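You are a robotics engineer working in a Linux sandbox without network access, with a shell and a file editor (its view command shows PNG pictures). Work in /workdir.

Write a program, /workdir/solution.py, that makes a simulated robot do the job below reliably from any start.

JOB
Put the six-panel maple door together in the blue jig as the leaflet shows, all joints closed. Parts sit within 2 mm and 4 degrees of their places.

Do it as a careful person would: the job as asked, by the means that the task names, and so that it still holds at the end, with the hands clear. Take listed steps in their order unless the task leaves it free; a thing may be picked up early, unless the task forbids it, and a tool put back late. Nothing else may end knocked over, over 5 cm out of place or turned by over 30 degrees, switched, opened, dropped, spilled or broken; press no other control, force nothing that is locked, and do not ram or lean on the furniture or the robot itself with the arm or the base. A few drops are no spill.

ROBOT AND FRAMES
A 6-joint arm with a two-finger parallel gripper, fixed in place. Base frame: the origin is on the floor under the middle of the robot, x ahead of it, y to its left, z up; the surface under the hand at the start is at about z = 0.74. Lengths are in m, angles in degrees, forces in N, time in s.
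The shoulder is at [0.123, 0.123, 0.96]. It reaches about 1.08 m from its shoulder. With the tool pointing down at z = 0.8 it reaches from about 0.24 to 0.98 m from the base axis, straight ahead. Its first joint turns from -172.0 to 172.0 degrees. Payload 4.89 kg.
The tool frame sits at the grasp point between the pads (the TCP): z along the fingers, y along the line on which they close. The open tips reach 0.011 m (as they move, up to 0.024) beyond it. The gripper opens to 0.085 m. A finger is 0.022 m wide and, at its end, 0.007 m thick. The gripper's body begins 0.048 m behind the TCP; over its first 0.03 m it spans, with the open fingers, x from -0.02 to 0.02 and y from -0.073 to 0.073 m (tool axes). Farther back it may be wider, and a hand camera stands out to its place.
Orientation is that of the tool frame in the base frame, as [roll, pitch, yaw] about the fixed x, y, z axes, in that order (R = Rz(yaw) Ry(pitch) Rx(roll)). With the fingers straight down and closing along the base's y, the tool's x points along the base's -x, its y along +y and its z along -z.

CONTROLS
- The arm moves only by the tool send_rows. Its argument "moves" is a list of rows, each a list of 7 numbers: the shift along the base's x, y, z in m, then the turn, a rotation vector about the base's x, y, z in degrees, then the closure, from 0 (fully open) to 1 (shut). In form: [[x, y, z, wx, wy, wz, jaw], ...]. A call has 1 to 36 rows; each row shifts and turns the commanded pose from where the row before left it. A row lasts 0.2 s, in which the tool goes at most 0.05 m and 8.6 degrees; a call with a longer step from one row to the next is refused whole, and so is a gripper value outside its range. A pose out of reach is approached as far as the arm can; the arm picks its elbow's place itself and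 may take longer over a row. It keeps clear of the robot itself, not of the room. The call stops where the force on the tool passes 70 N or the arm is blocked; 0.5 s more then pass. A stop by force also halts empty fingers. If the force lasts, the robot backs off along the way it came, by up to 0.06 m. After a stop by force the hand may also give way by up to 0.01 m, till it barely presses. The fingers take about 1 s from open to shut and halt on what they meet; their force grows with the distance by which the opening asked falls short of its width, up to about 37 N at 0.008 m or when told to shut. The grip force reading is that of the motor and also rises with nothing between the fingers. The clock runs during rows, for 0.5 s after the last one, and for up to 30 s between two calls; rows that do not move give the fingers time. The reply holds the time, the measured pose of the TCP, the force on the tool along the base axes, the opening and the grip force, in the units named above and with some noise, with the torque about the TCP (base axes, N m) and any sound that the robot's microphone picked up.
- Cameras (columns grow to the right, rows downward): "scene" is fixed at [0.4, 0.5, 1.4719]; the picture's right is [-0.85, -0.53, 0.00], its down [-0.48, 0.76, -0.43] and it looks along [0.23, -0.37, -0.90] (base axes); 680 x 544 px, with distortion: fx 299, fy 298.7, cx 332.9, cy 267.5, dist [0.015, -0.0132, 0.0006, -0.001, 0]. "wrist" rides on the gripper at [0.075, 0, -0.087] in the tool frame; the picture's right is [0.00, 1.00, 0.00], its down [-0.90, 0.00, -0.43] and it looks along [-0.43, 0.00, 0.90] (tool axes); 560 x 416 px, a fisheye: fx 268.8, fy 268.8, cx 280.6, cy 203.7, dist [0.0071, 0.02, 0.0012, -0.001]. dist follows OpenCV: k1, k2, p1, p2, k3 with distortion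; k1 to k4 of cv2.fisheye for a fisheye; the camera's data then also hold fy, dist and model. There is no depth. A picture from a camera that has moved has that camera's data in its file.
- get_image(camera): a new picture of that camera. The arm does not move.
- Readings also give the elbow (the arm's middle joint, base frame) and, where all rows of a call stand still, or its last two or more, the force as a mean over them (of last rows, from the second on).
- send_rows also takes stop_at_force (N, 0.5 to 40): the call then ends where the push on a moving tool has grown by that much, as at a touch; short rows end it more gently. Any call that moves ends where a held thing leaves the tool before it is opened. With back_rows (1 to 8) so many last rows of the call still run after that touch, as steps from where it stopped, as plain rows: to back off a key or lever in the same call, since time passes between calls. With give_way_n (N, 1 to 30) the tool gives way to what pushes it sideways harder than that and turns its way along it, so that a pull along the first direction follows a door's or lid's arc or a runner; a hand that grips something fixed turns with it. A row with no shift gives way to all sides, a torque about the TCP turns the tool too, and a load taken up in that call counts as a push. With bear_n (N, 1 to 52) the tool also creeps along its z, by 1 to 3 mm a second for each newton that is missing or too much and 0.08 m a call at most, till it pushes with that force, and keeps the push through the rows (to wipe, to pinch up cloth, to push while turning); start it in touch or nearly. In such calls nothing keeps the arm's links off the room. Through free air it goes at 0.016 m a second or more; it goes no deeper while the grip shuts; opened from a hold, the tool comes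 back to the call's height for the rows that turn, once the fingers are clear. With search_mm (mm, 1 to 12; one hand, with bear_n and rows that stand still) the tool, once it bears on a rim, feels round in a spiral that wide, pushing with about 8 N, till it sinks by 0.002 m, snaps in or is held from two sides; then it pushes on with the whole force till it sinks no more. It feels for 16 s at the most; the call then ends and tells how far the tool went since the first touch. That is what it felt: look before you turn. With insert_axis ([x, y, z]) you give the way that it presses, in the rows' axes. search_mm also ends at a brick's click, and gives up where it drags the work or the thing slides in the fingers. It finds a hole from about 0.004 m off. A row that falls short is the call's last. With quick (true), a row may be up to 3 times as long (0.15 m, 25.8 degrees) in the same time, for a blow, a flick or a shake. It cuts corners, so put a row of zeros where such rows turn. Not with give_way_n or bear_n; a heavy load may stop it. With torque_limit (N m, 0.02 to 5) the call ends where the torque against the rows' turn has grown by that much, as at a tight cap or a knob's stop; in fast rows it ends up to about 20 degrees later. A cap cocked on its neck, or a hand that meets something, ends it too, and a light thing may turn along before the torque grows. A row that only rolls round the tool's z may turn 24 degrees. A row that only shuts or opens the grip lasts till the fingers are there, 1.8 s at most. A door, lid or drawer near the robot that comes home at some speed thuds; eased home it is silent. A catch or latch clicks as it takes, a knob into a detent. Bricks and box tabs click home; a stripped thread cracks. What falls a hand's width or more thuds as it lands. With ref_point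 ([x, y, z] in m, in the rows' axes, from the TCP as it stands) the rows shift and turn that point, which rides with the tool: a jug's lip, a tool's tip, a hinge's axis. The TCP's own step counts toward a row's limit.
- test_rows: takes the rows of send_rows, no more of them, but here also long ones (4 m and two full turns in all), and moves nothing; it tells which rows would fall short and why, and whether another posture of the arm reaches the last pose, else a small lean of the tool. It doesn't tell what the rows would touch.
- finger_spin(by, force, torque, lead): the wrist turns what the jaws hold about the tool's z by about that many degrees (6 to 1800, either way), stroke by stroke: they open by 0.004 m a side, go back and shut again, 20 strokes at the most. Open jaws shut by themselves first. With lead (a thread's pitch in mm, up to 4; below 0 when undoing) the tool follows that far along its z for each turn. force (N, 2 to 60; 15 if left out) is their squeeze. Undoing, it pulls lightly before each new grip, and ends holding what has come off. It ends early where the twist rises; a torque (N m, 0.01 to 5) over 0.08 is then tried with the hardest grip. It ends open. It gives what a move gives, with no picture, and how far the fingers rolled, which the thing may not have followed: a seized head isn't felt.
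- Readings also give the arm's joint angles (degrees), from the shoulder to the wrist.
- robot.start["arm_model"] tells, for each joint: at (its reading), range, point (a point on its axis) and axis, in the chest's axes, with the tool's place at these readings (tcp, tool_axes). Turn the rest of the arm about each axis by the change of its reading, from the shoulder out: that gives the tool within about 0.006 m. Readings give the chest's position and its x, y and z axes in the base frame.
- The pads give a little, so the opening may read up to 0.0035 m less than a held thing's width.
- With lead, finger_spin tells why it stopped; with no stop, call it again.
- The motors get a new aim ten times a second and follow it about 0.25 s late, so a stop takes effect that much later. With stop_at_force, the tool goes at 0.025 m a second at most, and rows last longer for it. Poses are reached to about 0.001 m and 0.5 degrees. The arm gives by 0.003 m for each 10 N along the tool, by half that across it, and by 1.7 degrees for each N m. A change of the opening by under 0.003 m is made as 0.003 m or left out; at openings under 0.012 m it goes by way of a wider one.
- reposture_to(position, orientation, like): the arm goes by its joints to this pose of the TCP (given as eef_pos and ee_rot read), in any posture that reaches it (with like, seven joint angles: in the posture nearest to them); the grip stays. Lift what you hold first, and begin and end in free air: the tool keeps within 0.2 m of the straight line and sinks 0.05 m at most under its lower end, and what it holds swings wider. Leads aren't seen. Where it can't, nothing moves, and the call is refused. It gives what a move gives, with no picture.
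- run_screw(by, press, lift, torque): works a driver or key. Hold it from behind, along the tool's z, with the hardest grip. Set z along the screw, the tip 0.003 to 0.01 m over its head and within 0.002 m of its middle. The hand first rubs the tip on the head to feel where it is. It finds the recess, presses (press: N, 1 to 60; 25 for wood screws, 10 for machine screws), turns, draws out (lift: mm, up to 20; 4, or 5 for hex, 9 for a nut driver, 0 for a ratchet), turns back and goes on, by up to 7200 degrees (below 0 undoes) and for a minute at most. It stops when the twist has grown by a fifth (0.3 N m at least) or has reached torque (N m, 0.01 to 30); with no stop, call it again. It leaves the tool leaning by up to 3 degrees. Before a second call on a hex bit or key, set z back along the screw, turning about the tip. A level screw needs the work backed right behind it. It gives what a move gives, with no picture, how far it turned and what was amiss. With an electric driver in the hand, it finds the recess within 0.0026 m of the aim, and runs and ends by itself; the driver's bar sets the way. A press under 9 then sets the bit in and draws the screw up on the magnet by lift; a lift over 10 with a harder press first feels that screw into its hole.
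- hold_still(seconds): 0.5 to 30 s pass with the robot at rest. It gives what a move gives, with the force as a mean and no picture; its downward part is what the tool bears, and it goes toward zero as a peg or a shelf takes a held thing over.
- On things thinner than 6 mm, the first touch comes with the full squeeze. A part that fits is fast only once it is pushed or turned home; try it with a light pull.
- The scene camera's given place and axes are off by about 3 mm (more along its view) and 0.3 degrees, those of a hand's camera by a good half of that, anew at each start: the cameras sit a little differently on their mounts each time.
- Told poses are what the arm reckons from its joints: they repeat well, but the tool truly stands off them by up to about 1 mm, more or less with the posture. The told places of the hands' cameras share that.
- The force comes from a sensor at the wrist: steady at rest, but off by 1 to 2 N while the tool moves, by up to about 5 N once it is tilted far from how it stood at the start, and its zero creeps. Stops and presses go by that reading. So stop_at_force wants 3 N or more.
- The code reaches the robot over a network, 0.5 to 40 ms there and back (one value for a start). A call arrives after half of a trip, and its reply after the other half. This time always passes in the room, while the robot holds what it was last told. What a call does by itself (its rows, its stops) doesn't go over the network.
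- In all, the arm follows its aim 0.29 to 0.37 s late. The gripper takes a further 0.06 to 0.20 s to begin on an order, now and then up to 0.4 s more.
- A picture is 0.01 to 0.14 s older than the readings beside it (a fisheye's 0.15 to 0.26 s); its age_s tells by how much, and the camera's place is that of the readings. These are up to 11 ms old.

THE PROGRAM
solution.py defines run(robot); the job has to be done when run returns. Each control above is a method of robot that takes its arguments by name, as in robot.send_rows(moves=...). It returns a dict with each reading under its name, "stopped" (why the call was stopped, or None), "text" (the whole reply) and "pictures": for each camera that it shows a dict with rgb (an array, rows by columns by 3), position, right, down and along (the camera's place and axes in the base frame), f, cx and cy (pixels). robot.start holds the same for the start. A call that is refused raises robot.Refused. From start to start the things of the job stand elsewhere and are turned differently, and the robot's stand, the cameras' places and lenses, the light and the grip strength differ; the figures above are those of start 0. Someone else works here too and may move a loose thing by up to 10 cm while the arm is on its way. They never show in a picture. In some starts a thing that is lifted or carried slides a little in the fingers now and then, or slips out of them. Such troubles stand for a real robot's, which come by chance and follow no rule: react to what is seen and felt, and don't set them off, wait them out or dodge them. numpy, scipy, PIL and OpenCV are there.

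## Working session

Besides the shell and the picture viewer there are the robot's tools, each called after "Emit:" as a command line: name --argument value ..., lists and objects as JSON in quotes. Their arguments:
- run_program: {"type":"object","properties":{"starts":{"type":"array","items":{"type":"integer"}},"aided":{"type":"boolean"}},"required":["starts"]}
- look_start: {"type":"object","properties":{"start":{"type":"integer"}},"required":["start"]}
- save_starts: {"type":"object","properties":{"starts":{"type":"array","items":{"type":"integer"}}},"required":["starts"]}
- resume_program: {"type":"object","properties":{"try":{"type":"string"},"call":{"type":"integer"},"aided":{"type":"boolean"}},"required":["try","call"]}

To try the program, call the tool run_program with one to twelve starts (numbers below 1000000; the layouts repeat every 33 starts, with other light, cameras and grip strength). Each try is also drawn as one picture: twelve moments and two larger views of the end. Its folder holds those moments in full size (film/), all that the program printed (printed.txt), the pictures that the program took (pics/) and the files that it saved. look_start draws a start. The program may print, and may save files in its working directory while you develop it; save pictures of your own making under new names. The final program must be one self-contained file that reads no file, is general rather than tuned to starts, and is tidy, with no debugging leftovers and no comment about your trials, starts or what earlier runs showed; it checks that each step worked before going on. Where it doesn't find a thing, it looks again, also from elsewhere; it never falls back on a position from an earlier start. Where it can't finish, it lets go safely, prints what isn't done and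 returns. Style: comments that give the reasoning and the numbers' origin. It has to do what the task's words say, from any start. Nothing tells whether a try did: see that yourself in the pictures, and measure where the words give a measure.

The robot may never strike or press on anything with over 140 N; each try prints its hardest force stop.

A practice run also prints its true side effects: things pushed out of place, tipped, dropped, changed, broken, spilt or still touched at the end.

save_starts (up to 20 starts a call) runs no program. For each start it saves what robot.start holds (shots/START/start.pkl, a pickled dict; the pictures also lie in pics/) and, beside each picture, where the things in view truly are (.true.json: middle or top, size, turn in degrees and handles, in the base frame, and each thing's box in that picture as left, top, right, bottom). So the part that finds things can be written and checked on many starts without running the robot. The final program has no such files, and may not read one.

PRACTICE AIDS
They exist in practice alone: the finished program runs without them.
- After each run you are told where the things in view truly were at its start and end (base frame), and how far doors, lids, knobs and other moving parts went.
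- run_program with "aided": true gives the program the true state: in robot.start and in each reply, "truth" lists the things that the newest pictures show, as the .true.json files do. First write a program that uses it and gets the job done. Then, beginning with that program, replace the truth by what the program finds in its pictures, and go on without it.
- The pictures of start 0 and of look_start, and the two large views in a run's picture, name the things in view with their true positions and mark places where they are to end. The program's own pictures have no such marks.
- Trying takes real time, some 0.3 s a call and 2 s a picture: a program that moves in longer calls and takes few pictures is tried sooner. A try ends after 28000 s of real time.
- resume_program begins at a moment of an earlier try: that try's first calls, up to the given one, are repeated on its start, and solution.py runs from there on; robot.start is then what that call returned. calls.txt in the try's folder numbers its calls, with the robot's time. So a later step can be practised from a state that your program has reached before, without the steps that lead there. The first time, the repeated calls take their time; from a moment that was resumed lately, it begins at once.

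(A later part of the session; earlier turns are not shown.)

```bash
cd /workdir && wc -l src/*.py dev/*.py && cat src/e_arm.py
```

```text
   110 src/a_geom.py
   141 src/b_shape.py
    66 src/c_view.py
   174 src/d_fit.py
    95 src/d_silhouette.py
   174 src/e_arm.py
   165 src/f_cell.py
   234 src/g_find.py
   142 src/g_strays.py
   307 src/h_plan.py
   455 src/i_job.py
    42 dev/common.py
    28 dev/drop.py
    31 dev/e1.py
    29 dev/e2.py
    16 dev/e3.py
     5 dev/e4.py
    21 dev/e5.py
    10 dev/e6.py
    47 dev/e7.py
    23 dev/e8.py
    20 dev/e9.py
     2 dev/r.py
   133 dev/trace.py
  2470 total


# ---------------------------------------------------------------- the arm

OPEN = 0.0853
# The wrist camera in the tool frame, as the robot's description gives it.
CAMERA = pose(np.array([[0, 1, 0], [-0.9028, 0, -0.43], [-0.43, 0, 0.9028]]).T, (0.075, 0, -0.087))


class Trouble(Exception):
    """A step did not work; the text says why."""


class Arm:
    """The robot's moves and readings, with a model of its joints to plan them."""

    def __init__(self, robot):
        self.robot = robot
        start, model = robot.start, robot.start["arm_model"]
        chest = shift(*start["chest position"])
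        self.joints = [i for i, axis in enumerate(model["axis"]) if any(axis)]
        self.axes = unit(np.array(model["axis"])[self.joints])
        self.points = apply(chest, np.array(model["point"])[self.joints])
        self.home = np.array(model["at"])[self.joints] * DEG
        self.limits = np.array(model["range"])[self.joints] * DEG
        self.home_tool = chest @ pose(Rotation.from_matrix(np.array(model["tool_axes"]).T).as_matrix(), model["tcp"])
        self.cross = np.cross(np.eye(3), self.axes[:, None])
        self.jaw = 0.0
        self.least_width = 0.0      # an opening under this means that the load is gone
        self.read(start)
        self.aim = self.T           # the pose that the rows so far add up to

    def read(self, reply):
        self.T = pose(Rotation.from_euler("xyz", reply["ee_rot"], degrees=True).as_matrix(), reply["eef_pos"])
        self.q = np.array(reply["joint angles"])[self.joints] * DEG
        self.force = np.array(reply.get("mean force") or reply["ft_force"])
        self.torque = np.array(reply["torque"])
        self.width, self.stopped, self.reply = reply["gripper_width"], reply["stopped"], reply

    def chain(self, q):
        """The tool's pose, and each joint's point and axis, at the joint angles q."""
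        angle = (q - self.home)[:, None, None]
        turns = np.eye(3) + np.sin(angle) * self.cross + (1 - np.cos(angle)) * self.cross @ self.cross
        R, t, points, axes = np.eye(3), np.zeros(3), [], []
        for step, point, axis in zip(turns, self.points, self.axes):
            points.append(R @ point + t)
            axes.append(R @ axis)
            R = R @ step
            t = points[-1] - R @ point
        return pose(R, t) @ self.home_tool, np.array(points), np.array(axes)

    def solve(self, T, q=None):
        """Joint angles for a tool pose, in the kind of posture that the guess `q` has; or None.

        With one pad above the other, the usual posture would hang the wrist down to the bench, so
        the wrist is then turned over.
        """
        if q is None:
            q = self.home.copy()
            q[0] += (heading(T[:3, 3] - self.points[0]) - heading(self.home_tool[:3, 3] - self.points[0])) * DEG
            if abs(T[2, 1]) > 0.8:
                q[3:5] -= np.pi / 2, np.pi
            x = self.chain(q)[0][:3, :3].T @ T[:3, :3]
            q[5] += np.arctan2(x[1, 0] - x[0, 1], x[0, 0] + x[1, 1])
        side = np.sign(q[4])
        for _ in range(25):
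            tool, points, axes = self.chain(q)
            error = np.r_[T[:3, 3] - tool[:3, 3], Rotation.from_matrix(T[:3, :3] @ tool[:3, :3].T).as_rotvec()]
            if np.abs(error).max() < 2e-5:
                q = np.r_[q[:5], (q[5] + np.pi) % (2 * np.pi) - np.pi]
                # Stay off the stops, off the straight elbow and off the wrist's dead point.
                return q if self.leeway(q) > 2 * DEG and q[2] > 14 * DEG and side * np.sin(q[4]) > 0.25 else None
            J = np.c_[np.cross(axes, tool[:3, 3] - points), axes].T
            step = np.linalg.solve(J.T @ J + 1e-5 * np.eye(6), J.T @ error)
            q = q + step * min(1, 0.4 / np.abs(step).max())
            q[2] = max(q[2], 5 * DEG)
        return None

    def leeway(self, q):
        """The least angle between a joint and its stops."""
        return min((q - self.limits[:, 0]).min(), (self.limits[:, 1] - q).min())

    def links(self, q):
        """Blocks round the forearm and its round end, 120 mm thick, and the wrist's three housings."""
        tool, points, axes = self.chain(q)
        end = points[3] + 0.009 * unit(points[3] - points[2])
        wrist = tool[:3, 3] - 0.242 * tool[:3, 2]       # where the last two axes meet
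        rows = []
        for a, b, across, past, half in ((points[2], end, axes[3], 0, 0.06), (end, end + MM * axes[3], Z, 0.06, 0.06),
                                         (points[3], points[4], axes[4], 0.05, 0.046), (points[4], wrist, axes[3], 0.057, 0.046),
                                         (wrist, wrist + 0.03 * tool[:3, 2], axes[4], 0.05, 0.046)):
            along = unit(b - a)
            across = unit(np.cross(along, across))
            rows.append(np.r_[(a + b) / 2, np.linalg.norm(b - a) / 2 + past, half, half, along, across, np.cross(along, across)])
        return np.array(rows)

    def call(self, control, **arguments):
        """Runs one of the robot's moving controls. False if the robot stopped the move."""
        try:
            self.read(control(**arguments))
        except self.robot.Refused as refusal:
            self.aim = self.T
            raise Trouble(f"a move was refused: {refusal}") from refusal
        slipped = self.least_width and (self.width < self.least_width or "left the tool" in (self.stopped or ""))
        if slipped or self.stopped:
            self.aim = self.T
        if slipped:
            raise Trouble("the part has slipped out of the fingers")
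        return not self.stopped

    def send(self, poses, still=0, **options):
        """One row to each pose, then rows at rest. False if the robot stopped the move."""
        rows = []
        for T in [*poses, *[poses[-1] if poses else self.aim] * still]:
            twist = Rotation.from_matrix(T[:3, :3] @ self.aim[:3, :3].T).as_rotvec(degrees=True)
            rows.append([float(v) for v in (*(T[:3, 3] - self.aim[:3, 3]), *twist, self.jaw)])
            self.aim = T
        return all(self.call(self.robot.send_rows, moves=rows[first:first + 36], **options)
                   for first in range(0, len(rows), 36))

    def follow(self, postures):
        """Goes through some joint angles and comes to rest. Rows can't lead through the wrist's dead point."""
        for regular, stretch in itertools.groupby(postures, lambda q: abs(np.sin(q[4])) > 0.24):
            stretch = list(stretch)
            poses = [self.chain(q)[0] for q in stretch]
            if regular and np.sin(stretch[0][4]) * np.sin(self.q[4]) < 0.05:
                like = np.zeros(7)
                like[self.joints], self.aim = stretch[0] / DEG, poses[0]
                angles = Rotation.from_matrix(self.aim[:3, :3]).as_euler("xyz", degrees=True)
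                if not self.call(self.robot.reposture_to, position=self.aim[:3, 3].tolist(), orientation=angles.tolist(),
                                 like=like.tolist()):
                    return False
            if regular and not self.send(poses, still=2):
                return False
        return True

    def steps(self, start, goal, step):
        """Poses along the straight way, at most `step` apart (turns: as if on a lever of 0.15 m)."""
        way, angle = apart(start, goal)
        count = int(max(way / step, angle / min(6.0, step * 400)) + 0.999) or 1
        return [between(start, goal, (i + 1) / count) for i in range(count)]

    def line(self, goal, step=0.03, **options):
        return self.send(self.steps(self.aim, goal, step), **options)

    def settle(self):
        """In free air, takes out what the robot's running sum of the rows has drifted from ours."""
        way, angle = apart(self.T, self.aim)
        # Poses are reached on a grid of about 1 mm and half a degree; less than that is no drift.
        if way > 0.95 * MM or angle > 0.5:
            goal, self.aim = self.aim, self.T
            self.line(goal, still=2)

    def swing(self, a, b, point=None):
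        """Joint angles row by row from one posture to another, easing in and out.

        A `point` in the tool frame goes straight, unless the wrist turns over. Rows that the arm
        can't take are None.
        """
        rough = [self.chain(a + (b - a) * s)[0] for s in np.linspace(0, 1, 5)]
        way, angle = np.max([apart(A, B) for A, B in zip(rough, rough[1:])], 0) * 4
        # The easing's peak speed is 1.5 times the mean; a row may go 50 mm and 8.6 degrees.
        count = int(1.5 * max(way / 0.044, angle / 8.0)) + 1
        for s in np.arange(1, count + 1) / count:
            s = s * s * (3 - 2 * s)
            q = a + (b - a) * s
            if point is not None and np.sin(a[4]) * np.sin(b[4]) > 0.05:
                T = self.chain(q)[0]
                q = self.solve(shift(*apply((1 - s) * rough[0] + s * rough[-1] - T, point)) @ T, q)
            yield q

    def grip(self, opening):
        self.jaw, self.least_width = float(np.clip(1 - opening / OPEN, 0, 1)), 0.0
        self.send([], still=1)
```

```bash
cd /workdir && cat src/a_geom.py src/b_shape.py
```

```text
import contextlib
import functools
import itertools

import cv2
import numpy as np
from scipy.ndimage import maximum_filter
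from scipy.spatial.transform import Rotation

MM = 0.001
DEG = np.pi / 180
X, Y, Z = np.eye(3)


# ---------------------------------------------------------------- poses (4 x 4 matrices)

def pose(rot=None, at=(0, 0, 0)):
    T = np.eye(4)
    if rot is not None:
        T[:3, :3] = rot
    T[:3, 3] = at
    return T


def shift(x=0.0, y=0.0, z=0.0):
    return pose(None, (x, y, z))


def lifted(T, height):
    return shift(0, 0, height) @ T


def turn(axis, degrees):
    return pose(Rotation.from_rotvec(np.asarray(axis) * degrees * DEG).as_matrix())


def motion(v):
    """The pose for six numbers: a shift (m) and a rotation vector (rad)."""
    return pose(Rotation.from_rotvec(v[3:]).as_matrix(), v[:3])


def numbers(T):
    """The inverse of motion()."""
    return np.r_[T[:3, 3], Rotation.from_matrix(T[:3, :3]).as_rotvec()]


def inv(T):
    return pose(T[:3, :3].T, -T[:3, :3].T @ T[:3, 3])


def apply(T, points):
    return np.asarray(points) @ T[:3, :3].T + T[:3, 3]


def unit(v):
    return v / np.maximum(np.linalg.norm(v, axis=-1, keepdims=True), 1e-12)


def heading(v):
    return np.arctan2(v[1], v[0]) / DEG


def spread(x, y, z, rx, ry, rz):
    """Six standard deviations, given in mm and degrees."""
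    return np.array([x * MM, y * MM, z * MM, rx * DEG, ry * DEG, rz * DEG])


def span(half, step):
    n = int(round(half / step))
    return np.arange(-n, n + 1) * step


def between(A, B, share):
    """The pose a share of the way from A to B: a straight shift and an even turn."""
    step = Rotation.from_matrix(B[:3, :3] @ A[:3, :3].T).as_rotvec()
    return pose(Rotation.from_rotvec(step * share).as_matrix() @ A[:3, :3],
                A[:3, 3] + share * (B[:3, 3] - A[:3, 3]))


def apart(A, B):
    """The distance (m) and the angle (degrees) between two poses."""
    v = numbers(inv(A) @ B)
    return np.linalg.norm(v[:3]), np.linalg.norm(v[3:]) / DEG


def pointing_down(yaw, tilt=0.0):
    """The hand with its camera toward `yaw`; `tilt` swings the fingers toward the camera's side."""
    return turn(Z, yaw) @ turn(Y, -tilt) @ turn(X, 180)


def blocks(boxes, T):
    """Boxes ((low, high) on each axis) standing at T, as rows of centre, half sizes and axes."""
    boxes = np.asarray(boxes, float).reshape(-1, 3, 2)
    return np.c_[apply(T, boxes.mean(2)), np.ptp(boxes, axis=2) / 2, np.tile(T[:3, :3].T.ravel(), (len(boxes), 1))]


def clearance(a, b, enough=0.05):
    """The least gap between two sets of blocks, by their separating axes; below zero if they cut."""
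    reach = np.linalg.norm(a[:, 3:6], axis=1)[:, None] + enough
    local = np.einsum("bij,abj->abi", b[:, 6:].reshape(-1, 3, 3), a[:, None, :3] - b[:, :3])
    i, j = np.nonzero(np.linalg.norm(np.maximum(np.abs(local) - b[:, 3:6], 0), axis=2) < reach)
    if not len(i):
        return enough
    a, b = a[i], b[j]
    A, B = a[:, 6:].reshape(-1, 3, 3), b[:, 6:].reshape(-1, 3, 3)
    axes = np.concatenate([A, B, unit(np.cross(A[:, :, None], B[:, None]).reshape(-1, 9, 3) + 1e-9)], 1)
    gap = (np.abs(axes @ (a[:, :3] - b[:, :3])[..., None])
           - np.abs(axes @ A.transpose(0, 2, 1)) @ a[:, 3:6, None]
           - np.abs(axes @ B.transpose(0, 2, 1)) @ b[:, 3:6, None])
    return min(enough, gap.max(1).min())


# ---------------------------------------------------------------- shapes

class Shape:
    """A solid made of boxes (x0, x1, y0, y1, z0, z1, in mm) with points along its outer edges.

    Each point has the direction of its edge and the normals of the two faces that meet there.
    """

    def __init__(self, name, boxes, colour, hull=None, step=4.0):
        self.name, self.kind, self.colour = name, name.split()[-1], colour
        boxes = np.sort(np.array(boxes, float).reshape(-1, 3, 2), axis=2)
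        self.boxes = boxes * MM
        self.half = np.abs(self.boxes).max(axis=(0, 2))
        self.length = np.eye(3)[self.half.argmax()]
        # Fewer boxes round it, to keep clear of.
        self.hull = np.sort(np.reshape(hull, (-1, 3, 2)), axis=2) * MM if hull else np.c_[-self.half, self.half][None]
        cuts = [np.unique(boxes[:, a]) for a in range(3)]
        full = np.zeros([len(c) + 1 for c in cuts], bool)       # cells, with an empty border
        for box in boxes:
            full[tuple(slice(*(np.searchsorted(cuts[a], box[a]) + 1)) for a in range(3))] = True
        self.edges = []
        for a in range(3):
            b, c = (a + 1) % 3, (a + 2) % 3
            cells = full.transpose(a, b, c)
            for j, k in itertools.product(range(len(cuts[b])), range(len(cuts[c]))):
                four = cells[:, j:j + 2, k:k + 2].reshape(-1, 4)
                corner = np.where(four.sum(1) == 1, four.argmax(1), -1)
                for which, run in itertools.groupby(range(len(corner)), corner.__getitem__):
                    if which >= 0:
                        run = list(run)
                        ends = np.zeros((2, 3))
                        ends[:, a] = cuts[a][run[0] - 1], cuts[a][run[-1]]
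                        ends[:, b], ends[:, c] = cuts[b][j], cuts[c][k]
                        self.edges.append((ends, np.eye(3)[b] * (1 - 2 * (which // 2)),
                                           np.eye(3)[c] * (1 - 2 * (which % 2))))
        rows = []
        for index, (ends, n1, n2) in enumerate(self.edges):
            length = np.linalg.norm(ends[1] - ends[0])
            if length < 1:
                continue
            # Short edges get more than their share: they alone fix a long part lengthwise.
            count = int(max(2, min(length / 2.0, 6), length / step))
            margin = min(1.5, length / 3) / length
            for t in np.linspace(margin, 1 - margin, count):
                rows.append(np.r_[(ends[0] + t * (ends[1] - ends[0])) * MM,
                                  (ends[1] - ends[0]) / length, n1, n2, index])
        rows = np.array(rows)
        self.points, self.along, self.n1, self.n2 = (rows[:, i:i + 3] for i in (0, 3, 6, 9))
        self.edge = rows[:, 12].astype(int)

    def skin(self):
        """Points spread over the hull, and for each its outward normal times its share of the area."""
        size = np.ptp(self.hull, axis=2)
        step, points, normals = np.sqrt(2 * (size * np.roll(size, 1, 1)).sum() / 160), [], []
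        for box, axis, side in itertools.product(self.hull, range(3), (0, 1)):
            counts = np.where(np.arange(3) == axis, 1, np.ceil(np.ptp(box, axis=1) / step)).astype(int)
            face = np.array(list(itertools.product(*(np.linspace(*ends, 2 * n + 1)[1::2] for ends, n in zip(box, counts)))))
            face[:, axis] = box[axis, side]
            inside = ((face[:, None] > self.hull[..., 0] + 1e-6) & (face[:, None] < self.hull[..., 1] - 1e-6)).all(2).any(1)
            area = np.prod(np.delete(np.ptp(box, axis=1), axis)) / len(face)
            points += list(face[~inside])
            normals += [np.eye(3)[axis] * (2 * side - 1) * area] * (~inside).sum()
        return np.array(points), np.array(normals)

    def hides(self, T, eye, points):
        """Which of the points (base frame) this solid, standing at T, hides from the eye."""
        back = inv(T)
        start = apply(back, eye)
        ray = apply(back, points) - start
        ray = np.where(np.abs(ray) < 1e-9, 1e-9, ray)
        t = (self.boxes[None] - start[None, None, :, None]) / ray[:, None, :, None]
        enter, leave = t.min(3).max(2), t.max(3).min(2)
        limit = 1 - 0.3 * MM / np.linalg.norm(ray, axis=1, keepdims=True)
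        return ((enter < leave) & (enter < limit) & (leave > 0)).any(1)


def both(*boxes, axis):
    """The boxes and their mirror images along an axis."""
    sign = np.ones(6)
    sign[2 * axis:2 * axis + 2] = -1
    return [np.array(b) * s for b in boxes for s in (np.ones(6), sign)]


# Weights on red, green and blue that make a material stand out from the brown bench and its
# grey highlights.
WOOD = np.array([0.6, 0.7, -0.85], np.float32)
BLUE = np.array([-0.55, 0.25, 0.85], np.float32)

# The parts' sizes, fitted to close pictures from many sides. Every part has its thickness along y.
# Grooves are 6.4 wide and 10 deep, tenons and panels 5.8 thick, so a joint has 0.3 mm of play a side.
STILE = Shape("stile", both((-240, 240, 3.2, 9.5, -22.5, 22.5), axis=1)
              + both((230.3, 240, -3.2, 3.2, -22.5, 22.5), (85.3, 204.7, -3.2, 3.2, -22.5, 12.5), axis=0)
              + [(-59.7, 59.7, -3.2, 3.2, -22.5, 12.5), (-240, 240, -3.2, 3.2, -22.5, -2.5)], WOOD)
RAIL_BOXES = (both((-22.5, 22.5, 3.2, 9.5, -80, 80), axis=1)
              + both((-12.4, 12.4, -2.9, 2.9, 80, 104), axis=2) + [(-12.5, 12.5, -3.2, 3.2, -80, 80)])
RAIL_HULL = [(-22.5, 22.5, -9.5, 9.5, -80, 80), (-12.4, 12.4, -2.9, 2.9, -104, 104)]
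MIDDLE_RAIL = Shape("middle rail", RAIL_BOXES, WOOD, RAIL_HULL)
END_RAIL = Shape("end rail", RAIL_BOXES + [(-22.5, -12.5, -3.2, 3.2, -80, 80)], WOOD, RAIL_HULL)    # groove at +x
MUNTIN = Shape("muntin", both((-49.6, 49.6, 3.2, 9.5, -15, 15), axis=1)
               + [(-49.6, 49.6, -3.2, 3.2, -5.7, 5.7), (-59.3, 59.3, -2.9, 2.9, -5.7, 5.7)], WOOD,
               [(-49.6, 49.6, -9.5, 9.5, -15, 15), (-59.3, 59.3, -2.9, 2.9, -5.7, 5.7)])
PANEL = Shape("panel", [(-59.3, 59.3, -2.85, 2.85, -41.7, 41.7)], WOOD)
# The jig's origin is on the bench under its middle: a plate, two pairs of cheeks and two end stops.
# The figures are those of its bevelled edges as they show in pictures.
JIG_BOXES = ([(-274.7, 274.7, -44.5, 44.5, 0, 11.1)]
             + both(*both((155.3, 224.8, 10.1, 28.7, 11.1, 37.4), axis=1), (240.9, 261.8, -19.7, 19.7, 11.1, 37.4), axis=0))
JIG = Shape("jig", JIG_BOXES, BLUE, JIG_BOXES)


def finger_tip(width):
    """How far the finger tips reach past the TCP: they swing on links 57 mm long."""
    return 0.024 - 0.057 * (1 - np.sqrt(1 - (max(width / 2 - 0.006, 0) / 0.057) ** 2))


def hand_boxes(width):
    """The gripper in the tool frame at an opening, measured in pictures of it."""
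    w, tip = max(width, 0.0) / 2 / MM, finger_tip(width) / MM
    boxes = (both((-11, 11, w, w + 7.5, tip - 38, tip), (-8, 8, w, w + 14, tip - 45, tip - 7),
                 (-19.5, 19.5, min(w, 12), w + 30, tip - 60, tip - 38), axis=1)
            + [(-19.5, 19.5, -64 - w / 4, 64 + w / 4, -105, min(tip - 60, -48)),     # knuckles
               (-38, 38, -38, 38, -200, -105),                                        # body
               (-55, -35, -26, 26, -120, -81),                                        # box on its back
               (35, 70, -6, 6, -130, -98), (64, 99, -13, 13, -119, -86)])             # camera
    return np.reshape(boxes, (-1, 3, 2)) * MM


def hand_outline(width):
    """Sets of points (tool frame) whose hulls cover the gripper in the wrist camera's picture."""
    w, tip = max(width, 0.0) / 2 / MM, finger_tip(width) / MM
    pad = [(11, w, tip), (11, w + 8, tip), (11, w, tip - 38), (8, w + 15, tip - 8), (8, w + 24, tip - 40)]
    inner = [(19.5, w + 2, tip - 43), (19.5, w + 10, tip - 35), (19.5, w + 20, tip - 40), (19.5, 6, -85), (19.5, 24, -85)]
    outer = [(10, w + 10, tip - 45), (10, w + 28, tip - 27), (10, w + 38, tip - 35), (10, 62 + w / 3, -78), (10, 30, -90)]
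    palm = [(18, 0, -53), (18, 25, -53), (18, 45, -62), (30, 45, -90), (30, 0, -90)]
    sets = []
    for corners, side in itertools.product((pad, inner, outer, palm), (-1, 1)):
        points = np.vstack([np.array(corners) * [x, side, 1] for x in (-1, 1)]) * MM
        sets.append(np.vstack([(points[:, None] * t + points * (1 - t)).reshape(-1, 3) for t in (0.25, 0.5)]))
    return sets
```

```bash
cd /workdir && cat src/f_cell.py src/g_find.py
```

```text
# ---------------------------------------------------------------- the arm among the things on the bench

class Part:
    def __init__(self, shape, T, level=True, strayed=False):
        self.shape, self.T = shape, T
        self.level = level                          # it rests squarely on the bench or in the holder
        self.strayed = strayed                      # it has been moved or has fallen
        self.fitted = False                         # it is in its place in the door
        self.known = shape.kind in ("muntin", "panel")      # it is clear which faces are grooved
        self.grooved = [None, None]                 # what its two narrow faces have shown

    def blocks(self, T=None):
        return blocks(self.shape.hull, self.T if T is None else T)


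class Cell:
    """What is known of the bench, and the looks and free moves that rest on it."""

    def __init__(self, robot):
        self.arm = Arm(robot)
        self.bench = 0.74           # the task's figure, refined on the jig
        self.mount = np.eye(4)      # the wrist camera's true pose in its told one
        self.jig = None
        self.parts = []
        self.white, self.holder = [], []        # blocks round the leaflet and the can, and round the panel holder
        self.unsure = []                        # blocks round where a missing part may stand out
        self.ground = None                      # corners of a region that is sure to be bench
        self.last_seen = None                   # where a part that is missing last was
        self.held, self.hold = None, None       # the part in the fingers, and its pose in the tool frame
        self.rng = np.random.default_rng(0)

    def look(self):
        """A wrist picture with the gripper masked out. The arm must have come to rest."""
        view = View(self.arm.robot.get_image(camera="wrist")["pictures"]["wrist"])
        view.T, view.tool = view.told @ self.mount, view.told @ inv(CAMERA)
        hand = np.zeros(view.valid.shape, np.uint8)
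        for points in hand_outline(self.arm.width):
            cv2.fillConvexPoly(hand, cv2.convexHull(view.project(apply(view.tool, points)).astype(np.int32)), 1)
        view.valid[cv2.dilate(hand, np.ones((9, 9))) > 0] = 0
        if self.held:
            self.held.T = view.tool @ self.hold
        return view

    def others(self, part):
        """Shapes and poses of what may hide a part."""
        return [(p.shape, p.T) for p in [*self.parts, self.jig] if p and p is not part]

    def slab(self):
        """A block for the bench, larger than the arm's reach."""
        return blocks([(0.3, 1.5), (-1.0, 1.2), (0, self.bench)], np.eye(4))

    def obstacles(self, *without):
        """Blocks round everything but the load: first the bench, then what stands on it."""
        parts = [p.blocks() for p in [*self.parts, self.jig] if p and p is not self.held and p not in without]
        return np.vstack([self.slab(), *self.white, *self.holder, *self.unsure, *parts])

    def outside(self, points):
        """How far points lie outside the region that is sure to be bench; below zero inside it."""
        outward = unit((np.roll(self.ground, -1, 0) - self.ground)[:, ::-1] * [1, -1])
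        return (points[..., :2] @ outward.T - (self.ground * outward).sum(1)).max(-1)

    def body(self, q, T=None, width=None, load=True):
        """Blocks of the arm and the hand, and of what it holds."""
        T = self.arm.chain(q)[0] if T is None else T
        rows = [self.arm.links(q), blocks(hand_boxes(self.arm.width if width is None else width), T)]
        return np.vstack(rows + [self.held.blocks(T @ self.hold)] if load and self.held else rows)

    def room(self, T, width=None, things=None, load=True):
        """The gap that arm, hand and load would have at a tool pose; far below zero if out of reach."""
        q = self.arm.solve(T)
        return -1.0 if q is None else clearance(self.body(q, T, width, load), self.obstacles() if things is None else things)

    def raised(self, T, q, up, back):
        """Joint angles near q for their pose T moved up and toward the arm's foot, farther back if out of reach."""
        inward = unit((self.arm.points[0] - T[:3, 3]) * [1, 1, 0])
        for more in np.arange(0, 0.2, 0.02):
            moved = self.arm.solve(shift(*(up * Z + (back + more) * inward)) @ T, q)
            if moved is not None:
                return moved
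        return q

    def route(self, goal):
        """Rows of joint angles to a pose that keep clear of everything, or None."""
        arm, things = self.arm, self.obstacles()
        first, last = self.raised(arm.T, arm.q, 0, 0), arm.solve(goal)
        if last is None:
            return None
        ends = [(T, clearance(self.body(q), things) - 2 * MM) for T, q in ((arm.T, first), (goal, last))]

        # A load goes the straight way; an even turn of the joints would swing it out over the door.
        point = self.hold[:3, 3] if self.held else None

        def free(a, b):
            for q in arm.swing(a, b, point):
                if q is None:
                    return False
                T = arm.chain(q)[0]
                # 25 mm on the way covers the arm's lag; near the ends, what the ends themselves have.
                need = min(0.025, *(gap + 0.15 * apart(T, end)[0] for end, gap in ends))
                if clearance(self.body(q, T), things, 0.03) < need:
                    return False
            return True
        if free(first, last):
            return list(arm.swing(first, last, point))
        detours = [(0, 0), (0.05, 0), (0.1, 0), (0.05, 0.1), (0.17, 0), (0.12, 0.12), (0, 0.1), (0.25, 0.05), (0.2, 0.22)]
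        vias = [[q for q in (self.raised(T, end, *d) for d in detours) if free(end, q)]
                for T, end in ((arm.T, first), (goal, last))]
        for i, j in sorted(itertools.product(*(range(len(v)) for v in vias)), key=sum):
            if free(vias[0][i], vias[1][j]):
                stations = first, vias[0][i], vias[1][j], last
                return [q for a, b in zip(stations, stations[1:]) for q in arm.swing(a, b, point)]
        return None

    def withdraw(self, *ways):
        """Backs the hand straight out of a tight spot, by the roomiest of some ways."""
        arm, things, options = self.arm, self.obstacles(), []
        for back in ways or (Z, -arm.T[:3, 2], unit(Z - arm.T[:3, 2])):
            poses, gaps = [], []
            for way in np.r_[0.005, 0.012, np.arange(0.022, 0.2, 0.014)]:
                T = shift(*back * way) @ arm.aim
                gap = self.room(T, things=things)
                if gap == -1 or (way > 0.05 and gaps[-1] > 0.022):
                    break
                poses.append(T)
                gaps.append(gap)
            if poses:
                options.append((min(*gaps, 3 * MM) + min(gaps[-1], 0.022) / 10, poses))
        if options:
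            arm.send(max(options, key=lambda option: option[0])[1], still=1)

    def travel(self, goal):
        """Takes the tool through free air to a pose and lets it come to rest."""
        rows = self.route(goal)
        if rows is None:
            self.withdraw()
            rows = self.route(goal)
        if rows is None:
            raise Trouble("no free way for the arm")
        if not self.arm.follow(rows):
            raise Trouble(f"the arm was stopped: {self.arm.stopped}")
        self.arm.settle()

    def calibrate(self, views):
        """Fits the jig's pose and the camera's mount together: only the true mount suits all the views."""
        v, start = np.zeros(12), self.jig.T
        # The task gives the mount to about 2 mm and 0.2 degrees; the jig is flat on the bench.
        prior = np.r_[spread(2, 2, 2, 0.25, 0.25, 0.25), spread(5, 5, 1, 0.05, 0.05, 1)]

        def set_up(v):
            self.mount, self.jig.T = motion(v[:6]), start @ motion(v[6:])
            for view in views:
                view.T = view.told @ self.mount
        for reach in (6, 4, 2.5, 1.5, 1.25):
            lines = [Outline(view, JIG, self.jig.T, self.others(self.jig), within=0.33) for view in views]
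            for line in lines:
                line.measure(reach)

            def misfit(v):
                set_up(v)
                return np.concatenate([line.misfit(self.jig.T) for line in lines])
            v, _ = least_squares(misfit, np.concatenate([line.weight for line in lines]), v, prior, reach)
            set_up(v)
        self.bench = self.jig.T[2, 3]


# ---------------------------------------------------------------- finding things

class Rest:
    """A way in which a shape stands, and the level rectangle that then shows from above (mm)."""

    def __init__(self, shape, attitude, top, length, width, least):
        self.shape, self.attitude, self.least = shape, attitude, least
        self.top, self.length, self.width = top * MM, length * MM, width * MM
        self.middle = 0.0 if shape is JIG else self.top - np.abs(attitude[2, :3]) @ shape.half


UPRIGHT, ON_SIDE = np.eye(4), turn(X, 90)
RAIL_FLAT = turn(Z, 90) @ ON_SIDE
JIG_REST = Rest(JIG, UPRIGHT, 11.1, 549.4, 89, 25)
IN_HOLDER = Rest(PANEL, UPRIGHT, 91.4, 118.6, 5.7, 36)
RESTS = [Rest(STILE, turn(X, 180), 45, 480, 19, 22), Rest(MIDDLE_RAIL, RAIL_FLAT, 19, 160, 45, 20), IN_HOLDER,
         Rest(MUNTIN, UPRIGHT, 30, 99.2, 19, 15)]
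NEEDED = {"stile": 2, "rail": 4, "muntin": 3, "panel": 6}


def facing(target, distance, slant, yaw):
    """The tool pose whose camera sees a point `slant` degrees off the vertical, from the side `yaw`.

    The point then lies 10 degrees off the fingers' direction, amid the picture's unhidden part.
    """
    T = pointing_down(yaw, 10 - slant)
    eye = target - distance * (T @ turn(Y, -10))[:3, 2]
    return shift(*(eye - T[:3, :3] @ CAMERA[:3, 3])) @ T


def is_grooved(view, part, face, others):
    """Whether a narrow face has a groove, or None if the picture doesn't settle it."""
    half = part.shape.half
    line = face * half + np.linspace(-0.65, 0.65, 21)[:, None] * half * (half == half.max())
    # The middle and the two lips; seen from the side, a groove is darkest just under its upper lip.
    across = np.array([-5.2, 0, 5.2, -7.5, 7.5]) + 0.6 * part.T[2, 1]
    points = apply(part.T, line[:, None] + across[:, None] * MM * Y)
    uv = view.project(points)
    good = view.shows(uv).all(1) & (unit(view.eye - points[:, 1]) @ (part.T[:3, :3] @ face) > 0.5)
    for shape, T in others:
        good &= ~shape.hides(T, view.eye, points.reshape(-1, 3)).reshape(points.shape[:2]).any(1)
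    if good.sum() < 7 or np.median(np.linalg.norm(uv[good, 0] - uv[good, 2], axis=1)) < 7:     # pixels
        return None
    light = sample(view.smooth, uv[good]).sum(-1) + 1
    # A plain face is evenly shaded; a groove is a fifth darker than its lips or more.
    ratio = np.median(2 * light[:, 1] / (light[:, 0] + light[:, 2]))
    return None if 0.85 < ratio < 0.92 else bool(ratio < 0.9)


class Bench(Cell):
    """Finds the jig, and the parts as they are laid out."""

    def loose(self, kind):
        return [p for p in self.parts if p.shape.kind == kind and not p.fitted]

    def missing(self):
        return [kind for kind, count in NEEDED.items() if sum(p.shape.kind == kind for p in self.parts) < count]

    def forget(self, part):
        """Takes a part off the list; the search for it will begin where it was."""
        self.parts.remove(part)
        self.last_seen = part.T[:3, 3]

    def look_at(self, target, choices):
        """A picture of a point from the first of some (distance, slant, yaw) that the arm can take."""
        for choice in choices:
            goal = facing(target, *choice)
            if self.room(goal) > 0.012 and self.route(goal) is not None:
                self.travel(goal)
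                return self.look()
        return None

    def overlook(self, target, distance=0.38):
        """A picture of the bench round a point, from as steeply above as the arm reaches."""
        toward = heading(self.arm.points[0] - target)
        return self.look_at(target, [(distance + more, slant, yaw) for more in (0, 0.1) for slant in (12, 22, 32, 42, 50)
                                     for yaw in (180, toward)])

    def rest_fit(self, part, view, slack=0.0):
        """Fits a resting part, which stays level. It may be up to `slack` from where it is thought to be."""
        T, others = part.T, self.others(part)
        up = np.abs(T[2, :3]) > 0.7
        if slack:
            ranges = {axis: span(slack, 1.5 * MM) for axis in np.flatnonzero(~up)}
            ranges[3 + up.argmax()] = span(4.0, 1.5) * MM / part.shape.half.max()
            T = best_shift(view, part.shape, T, ranges, others)
        prior = np.r_[np.where(up, 0.5, 5) * MM, np.where(up, 3, 0.05) * DEG]
        fit = Fit([view], part.shape, T, prior, others, reach=4.0)
        twist = numbers(fit.T @ inv(T))[5] / DEG
        fit.T = pose((turn(Z, twist) @ T)[:3, :3], (*fit.T[:2, 3], T[2, 3]))
        return fit

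    def confirm(self, part, view, slack=6 * MM):
        """Whether the picture shows a resting part about where it is thought to be; refines its pose."""
        if part.level:
            fit = self.rest_fit(part, view)
            if fit.support < 0.85 and slack:
                fit = max(fit, self.rest_fit(part, view, slack), key=lambda f: f.support * f.count)
            # Less proof is needed for a part that is known already: a short edge may be hard to see.
            there = fit.support > 0.6 or (part in self.parts and fit.support > 0.4 and fit.score > 0.55)
        else:
            fit = Fit([view], part.shape, part.T, spread(0.4, 0.4, 0.4, 0.4, 0.4, 0.4), self.others(part), sides=True)
            there = fit.score > 0.35
        if there and fit.count > 20:
            part.T = fit.T
            return True
        return False

    def candidates(self, view, rest, near, radius):
        """Parts that a picture may show in one way of standing, with their scores."""
        found = find_rectangles(view, self.bench + rest.top, rest.length, rest.width, rest.shape.colour,
                                near, radius, rest.least)
        return [(score, view, Part(rest.shape, T @ shift(0, 0, rest.middle - rest.top) @ rest.attitude))
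                for score, T in found[:8]]

    def detect(self, views, near=None, radius=0.3, rests=RESTS):
        """Adds the missing parts that the pictures show."""
        for rest in rests:
            if rest.shape.kind not in self.missing():
                continue
            found = [c for view in views for c in self.candidates(view, rest, view.middle(self.bench) if near is None else near, radius)]
            for score, view, part in sorted(found, key=lambda c: -c[0]):
                taken = np.vstack([p.blocks() for p in [*self.parts, self.jig]])
                if rest.shape.kind not in self.missing() or clearance(part.blocks(), taken) < -2 * MM:
                    continue
                # One rim of a grooved face and the lit side below it can pass for the whole face.
                if self.confirm(part, view, 14 * MM) and clearance(part.blocks(), taken) > -2 * MM:
                    self.parts.append(part)
                    self.note_grooves(part, views)
                    if rest is IN_HOLDER:       # its share of the holder, which is 90 mm wide and 24 high
                        self.holder.append(blocks([(-0.046, 0.046), (-0.021, 0.021), (-0.05, -0.025)], part.T))

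    def note_grooves(self, part, views):
        """Reads the narrow faces of a stile or rail; once its grooves are clear, turns the model to suit."""
        if part.known:
            return
        faces, grooved = (Z, -Z) if part.shape is STILE else (X, -X), part.grooved
        for view, index in itertools.product(views, (0, 1)):
            if grooved[index] is None:
                grooved[index] = is_grooved(view, part, faces[index], self.others(part))
        settled = [p.shape for p in self.parts if p.known]
        one_groove = part.shape is STILE or False in grooved or settled.count(MIDDLE_RAIL) == 2
        if one_groove and grooved != [None, None]:
            part.known = True
            if grooved[0] is False or (grooved[0] is None and grooved[1]):
                part.T = part.T @ turn(X if part.shape is STILE else Z, 180)
            if part.shape is MIDDLE_RAIL:
                part.shape = END_RAIL
        elif part.shape is MIDDLE_RAIL and (grooved == [True, True] or settled.count(END_RAIL) == 2):
            part.known = True

    def identify(self, kind):
        """Looks at the narrow faces of stiles or rails until it is clear where their grooves are."""
        # The outer rails and the faces toward the robot come first: that is the least way to go.
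        parts = self.loose(kind)
        parts.sort(key=lambda p, all_parts=tuple(parts): -sum(apart(p.T, other.T)[0] for other in all_parts))
        for slant, side, part in itertools.product((50, 42), (1, -1), parts):
            self.note_grooves(part, [])
            normal = part.T[:3, 2 if kind == "stile" else 0]
            sign = side * np.sign(normal @ (self.arm.points[0] - part.T[:3, 3]))
            level = abs(normal[2]) > 0.5
            if part.known or (not level and part.grooved[int(sign < 0)] is not None):
                continue
            view = self.overlook(part.T[:3, 3], 0.25) if level else self.look_at(
                part.T[:3, 3], [(0.2, slant - less, heading(sign * normal) + swerve)
                                for swerve in (0, 25, -25, 45, -45) for less in (0, 12)])
            if view:
                if not self.confirm(part, view):
                    self.forget(part)
                    raise Trouble(f"a {kind} is not where it was")
                self.note_grooves(part, [view])
        for part in parts:
            self.note_grooves(part, [])

    def find_jig(self):
        """Finds the jig, then calibrates the camera on it with the hand turned four ways."""
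        for y, x in itertools.product((0.17, -0.15, 0.5), (0.72, 0.9)):
            view = self.overlook(np.array([x, y, self.bench]), 0.42)
            for _, _, jig in self.candidates(view, JIG_REST, (x, y), 0.25)[:2] if view else []:
                if self.confirm(jig, view, 0):
                    break
            else:
                continue
            # The door's frame: x along the jig, y toward the robot.
            jig.T = jig.T @ turn(Z, 0 if jig.T[:3, 1] @ jig.T[:3, 3] < 0 else 180)
            self.jig = jig
            break
        else:
            raise Trouble("the jig is not to be seen")
        views = [view]
        for x, y, yaw, tilt in ((170, 10, 90, 0), (-170, -10, 90, -45), (-170, -20, 90, 0), (-170, 0, 0, 0), (-150, 0, 180, 0)):
            goal = self.jig.T @ shift(x * MM, y * MM, 0.135) @ pointing_down(yaw, tilt)
            if self.room(goal) > 0.02:
                self.travel(goal)
                views.append(self.look())
        self.calibrate(views)
        return views

    def tour(self, stray=0.0):
        """Pictures of the whole bench, which reaches 0.7 m to each side of the jig and 0.4 m behind it.

        The places may `stray` by chance, so that a second tour doesn't miss what the first one did.
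        """
        for place in ((-0.45, 0.13), (-0.45, -0.12), (-0.1, -0.18), (0.0, 0.16), (0.43, 0.14), (0.4, -0.06)):
            view = self.overlook(apply(self.jig.T, (*place + self.rng.uniform(-stray, stray, 2), 0)))
            if view:
                yield view

    def fence(self, views):
        """Marks the white things behind the jig, the leaflet's board and the can, as room to keep off."""
        grid = np.dstack(np.meshgrid(np.arange(-0.67, 0.67, 0.005), np.arange(-0.41, 0.15, 0.005), 0.0))
        points, blues = apply(self.jig.T, grid), []
        for view in views:
            uv, rays = view.project(points), unit(points - view.eye)
            bare = np.isinf(cast([p.blocks() for p in self.parts], view.eye, rays))       # wood in a glare is white, too
            blue = np.log(sample(view.smooth, uv) + 2) @ [-1, 0, 1]
            blues.append(np.ma.masked_where(~(view.shows(uv) & bare & (rays[..., 2] < -0.45)), blue))
        blue = np.ma.median(np.ma.stack(blues), 0)
        # In the logarithm of blue over red, maple is 0.1 above the bench, white 0.35 and the blue things 0.7.
        white = np.abs((blue - np.ma.median(blue)).filled(0) - 0.4) < 0.18
        mask = cv2.morphologyEx((white & (grid[..., 1] < -0.06)).astype(np.uint8), cv2.MORPH_OPEN, np.ones((3, 3)))
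        count, labels = cv2.connectedComponents(cv2.morphologyEx(mask, cv2.MORPH_CLOSE, np.ones((7, 7))))
        for blob in (grid[labels == i, :2] for i in range(1, count)):
            if len(blob) > 1000:
                # The board stands on the longest edge that faces the robot. It leans back, and is 0.3 m high.
                corners = cv2.approxPolyDP(cv2.convexHull(blob.astype(np.float32)), 0.008, True)[:, 0]
                a, b = max(zip(np.roll(corners, -1, 0), corners), key=lambda ends: (ends[1] - ends[0])[0])
                T = self.jig.T @ shift(*a) @ turn(Z, heading(b - a)) @ turn(X, 25)
                self.white.append(blocks([(-0.025, np.linalg.norm(b - a) + 0.025), (-0.2, 0.008), (0, 0.32)], T))
            elif len(blob) > 100:
                x, y = blob[blob[:, 1].argmax()]
                self.white.append(blocks([(x - 0.08, x + 0.07), (y - 0.13, y + 0.03), (0, 0.14)], self.jig.T))
```

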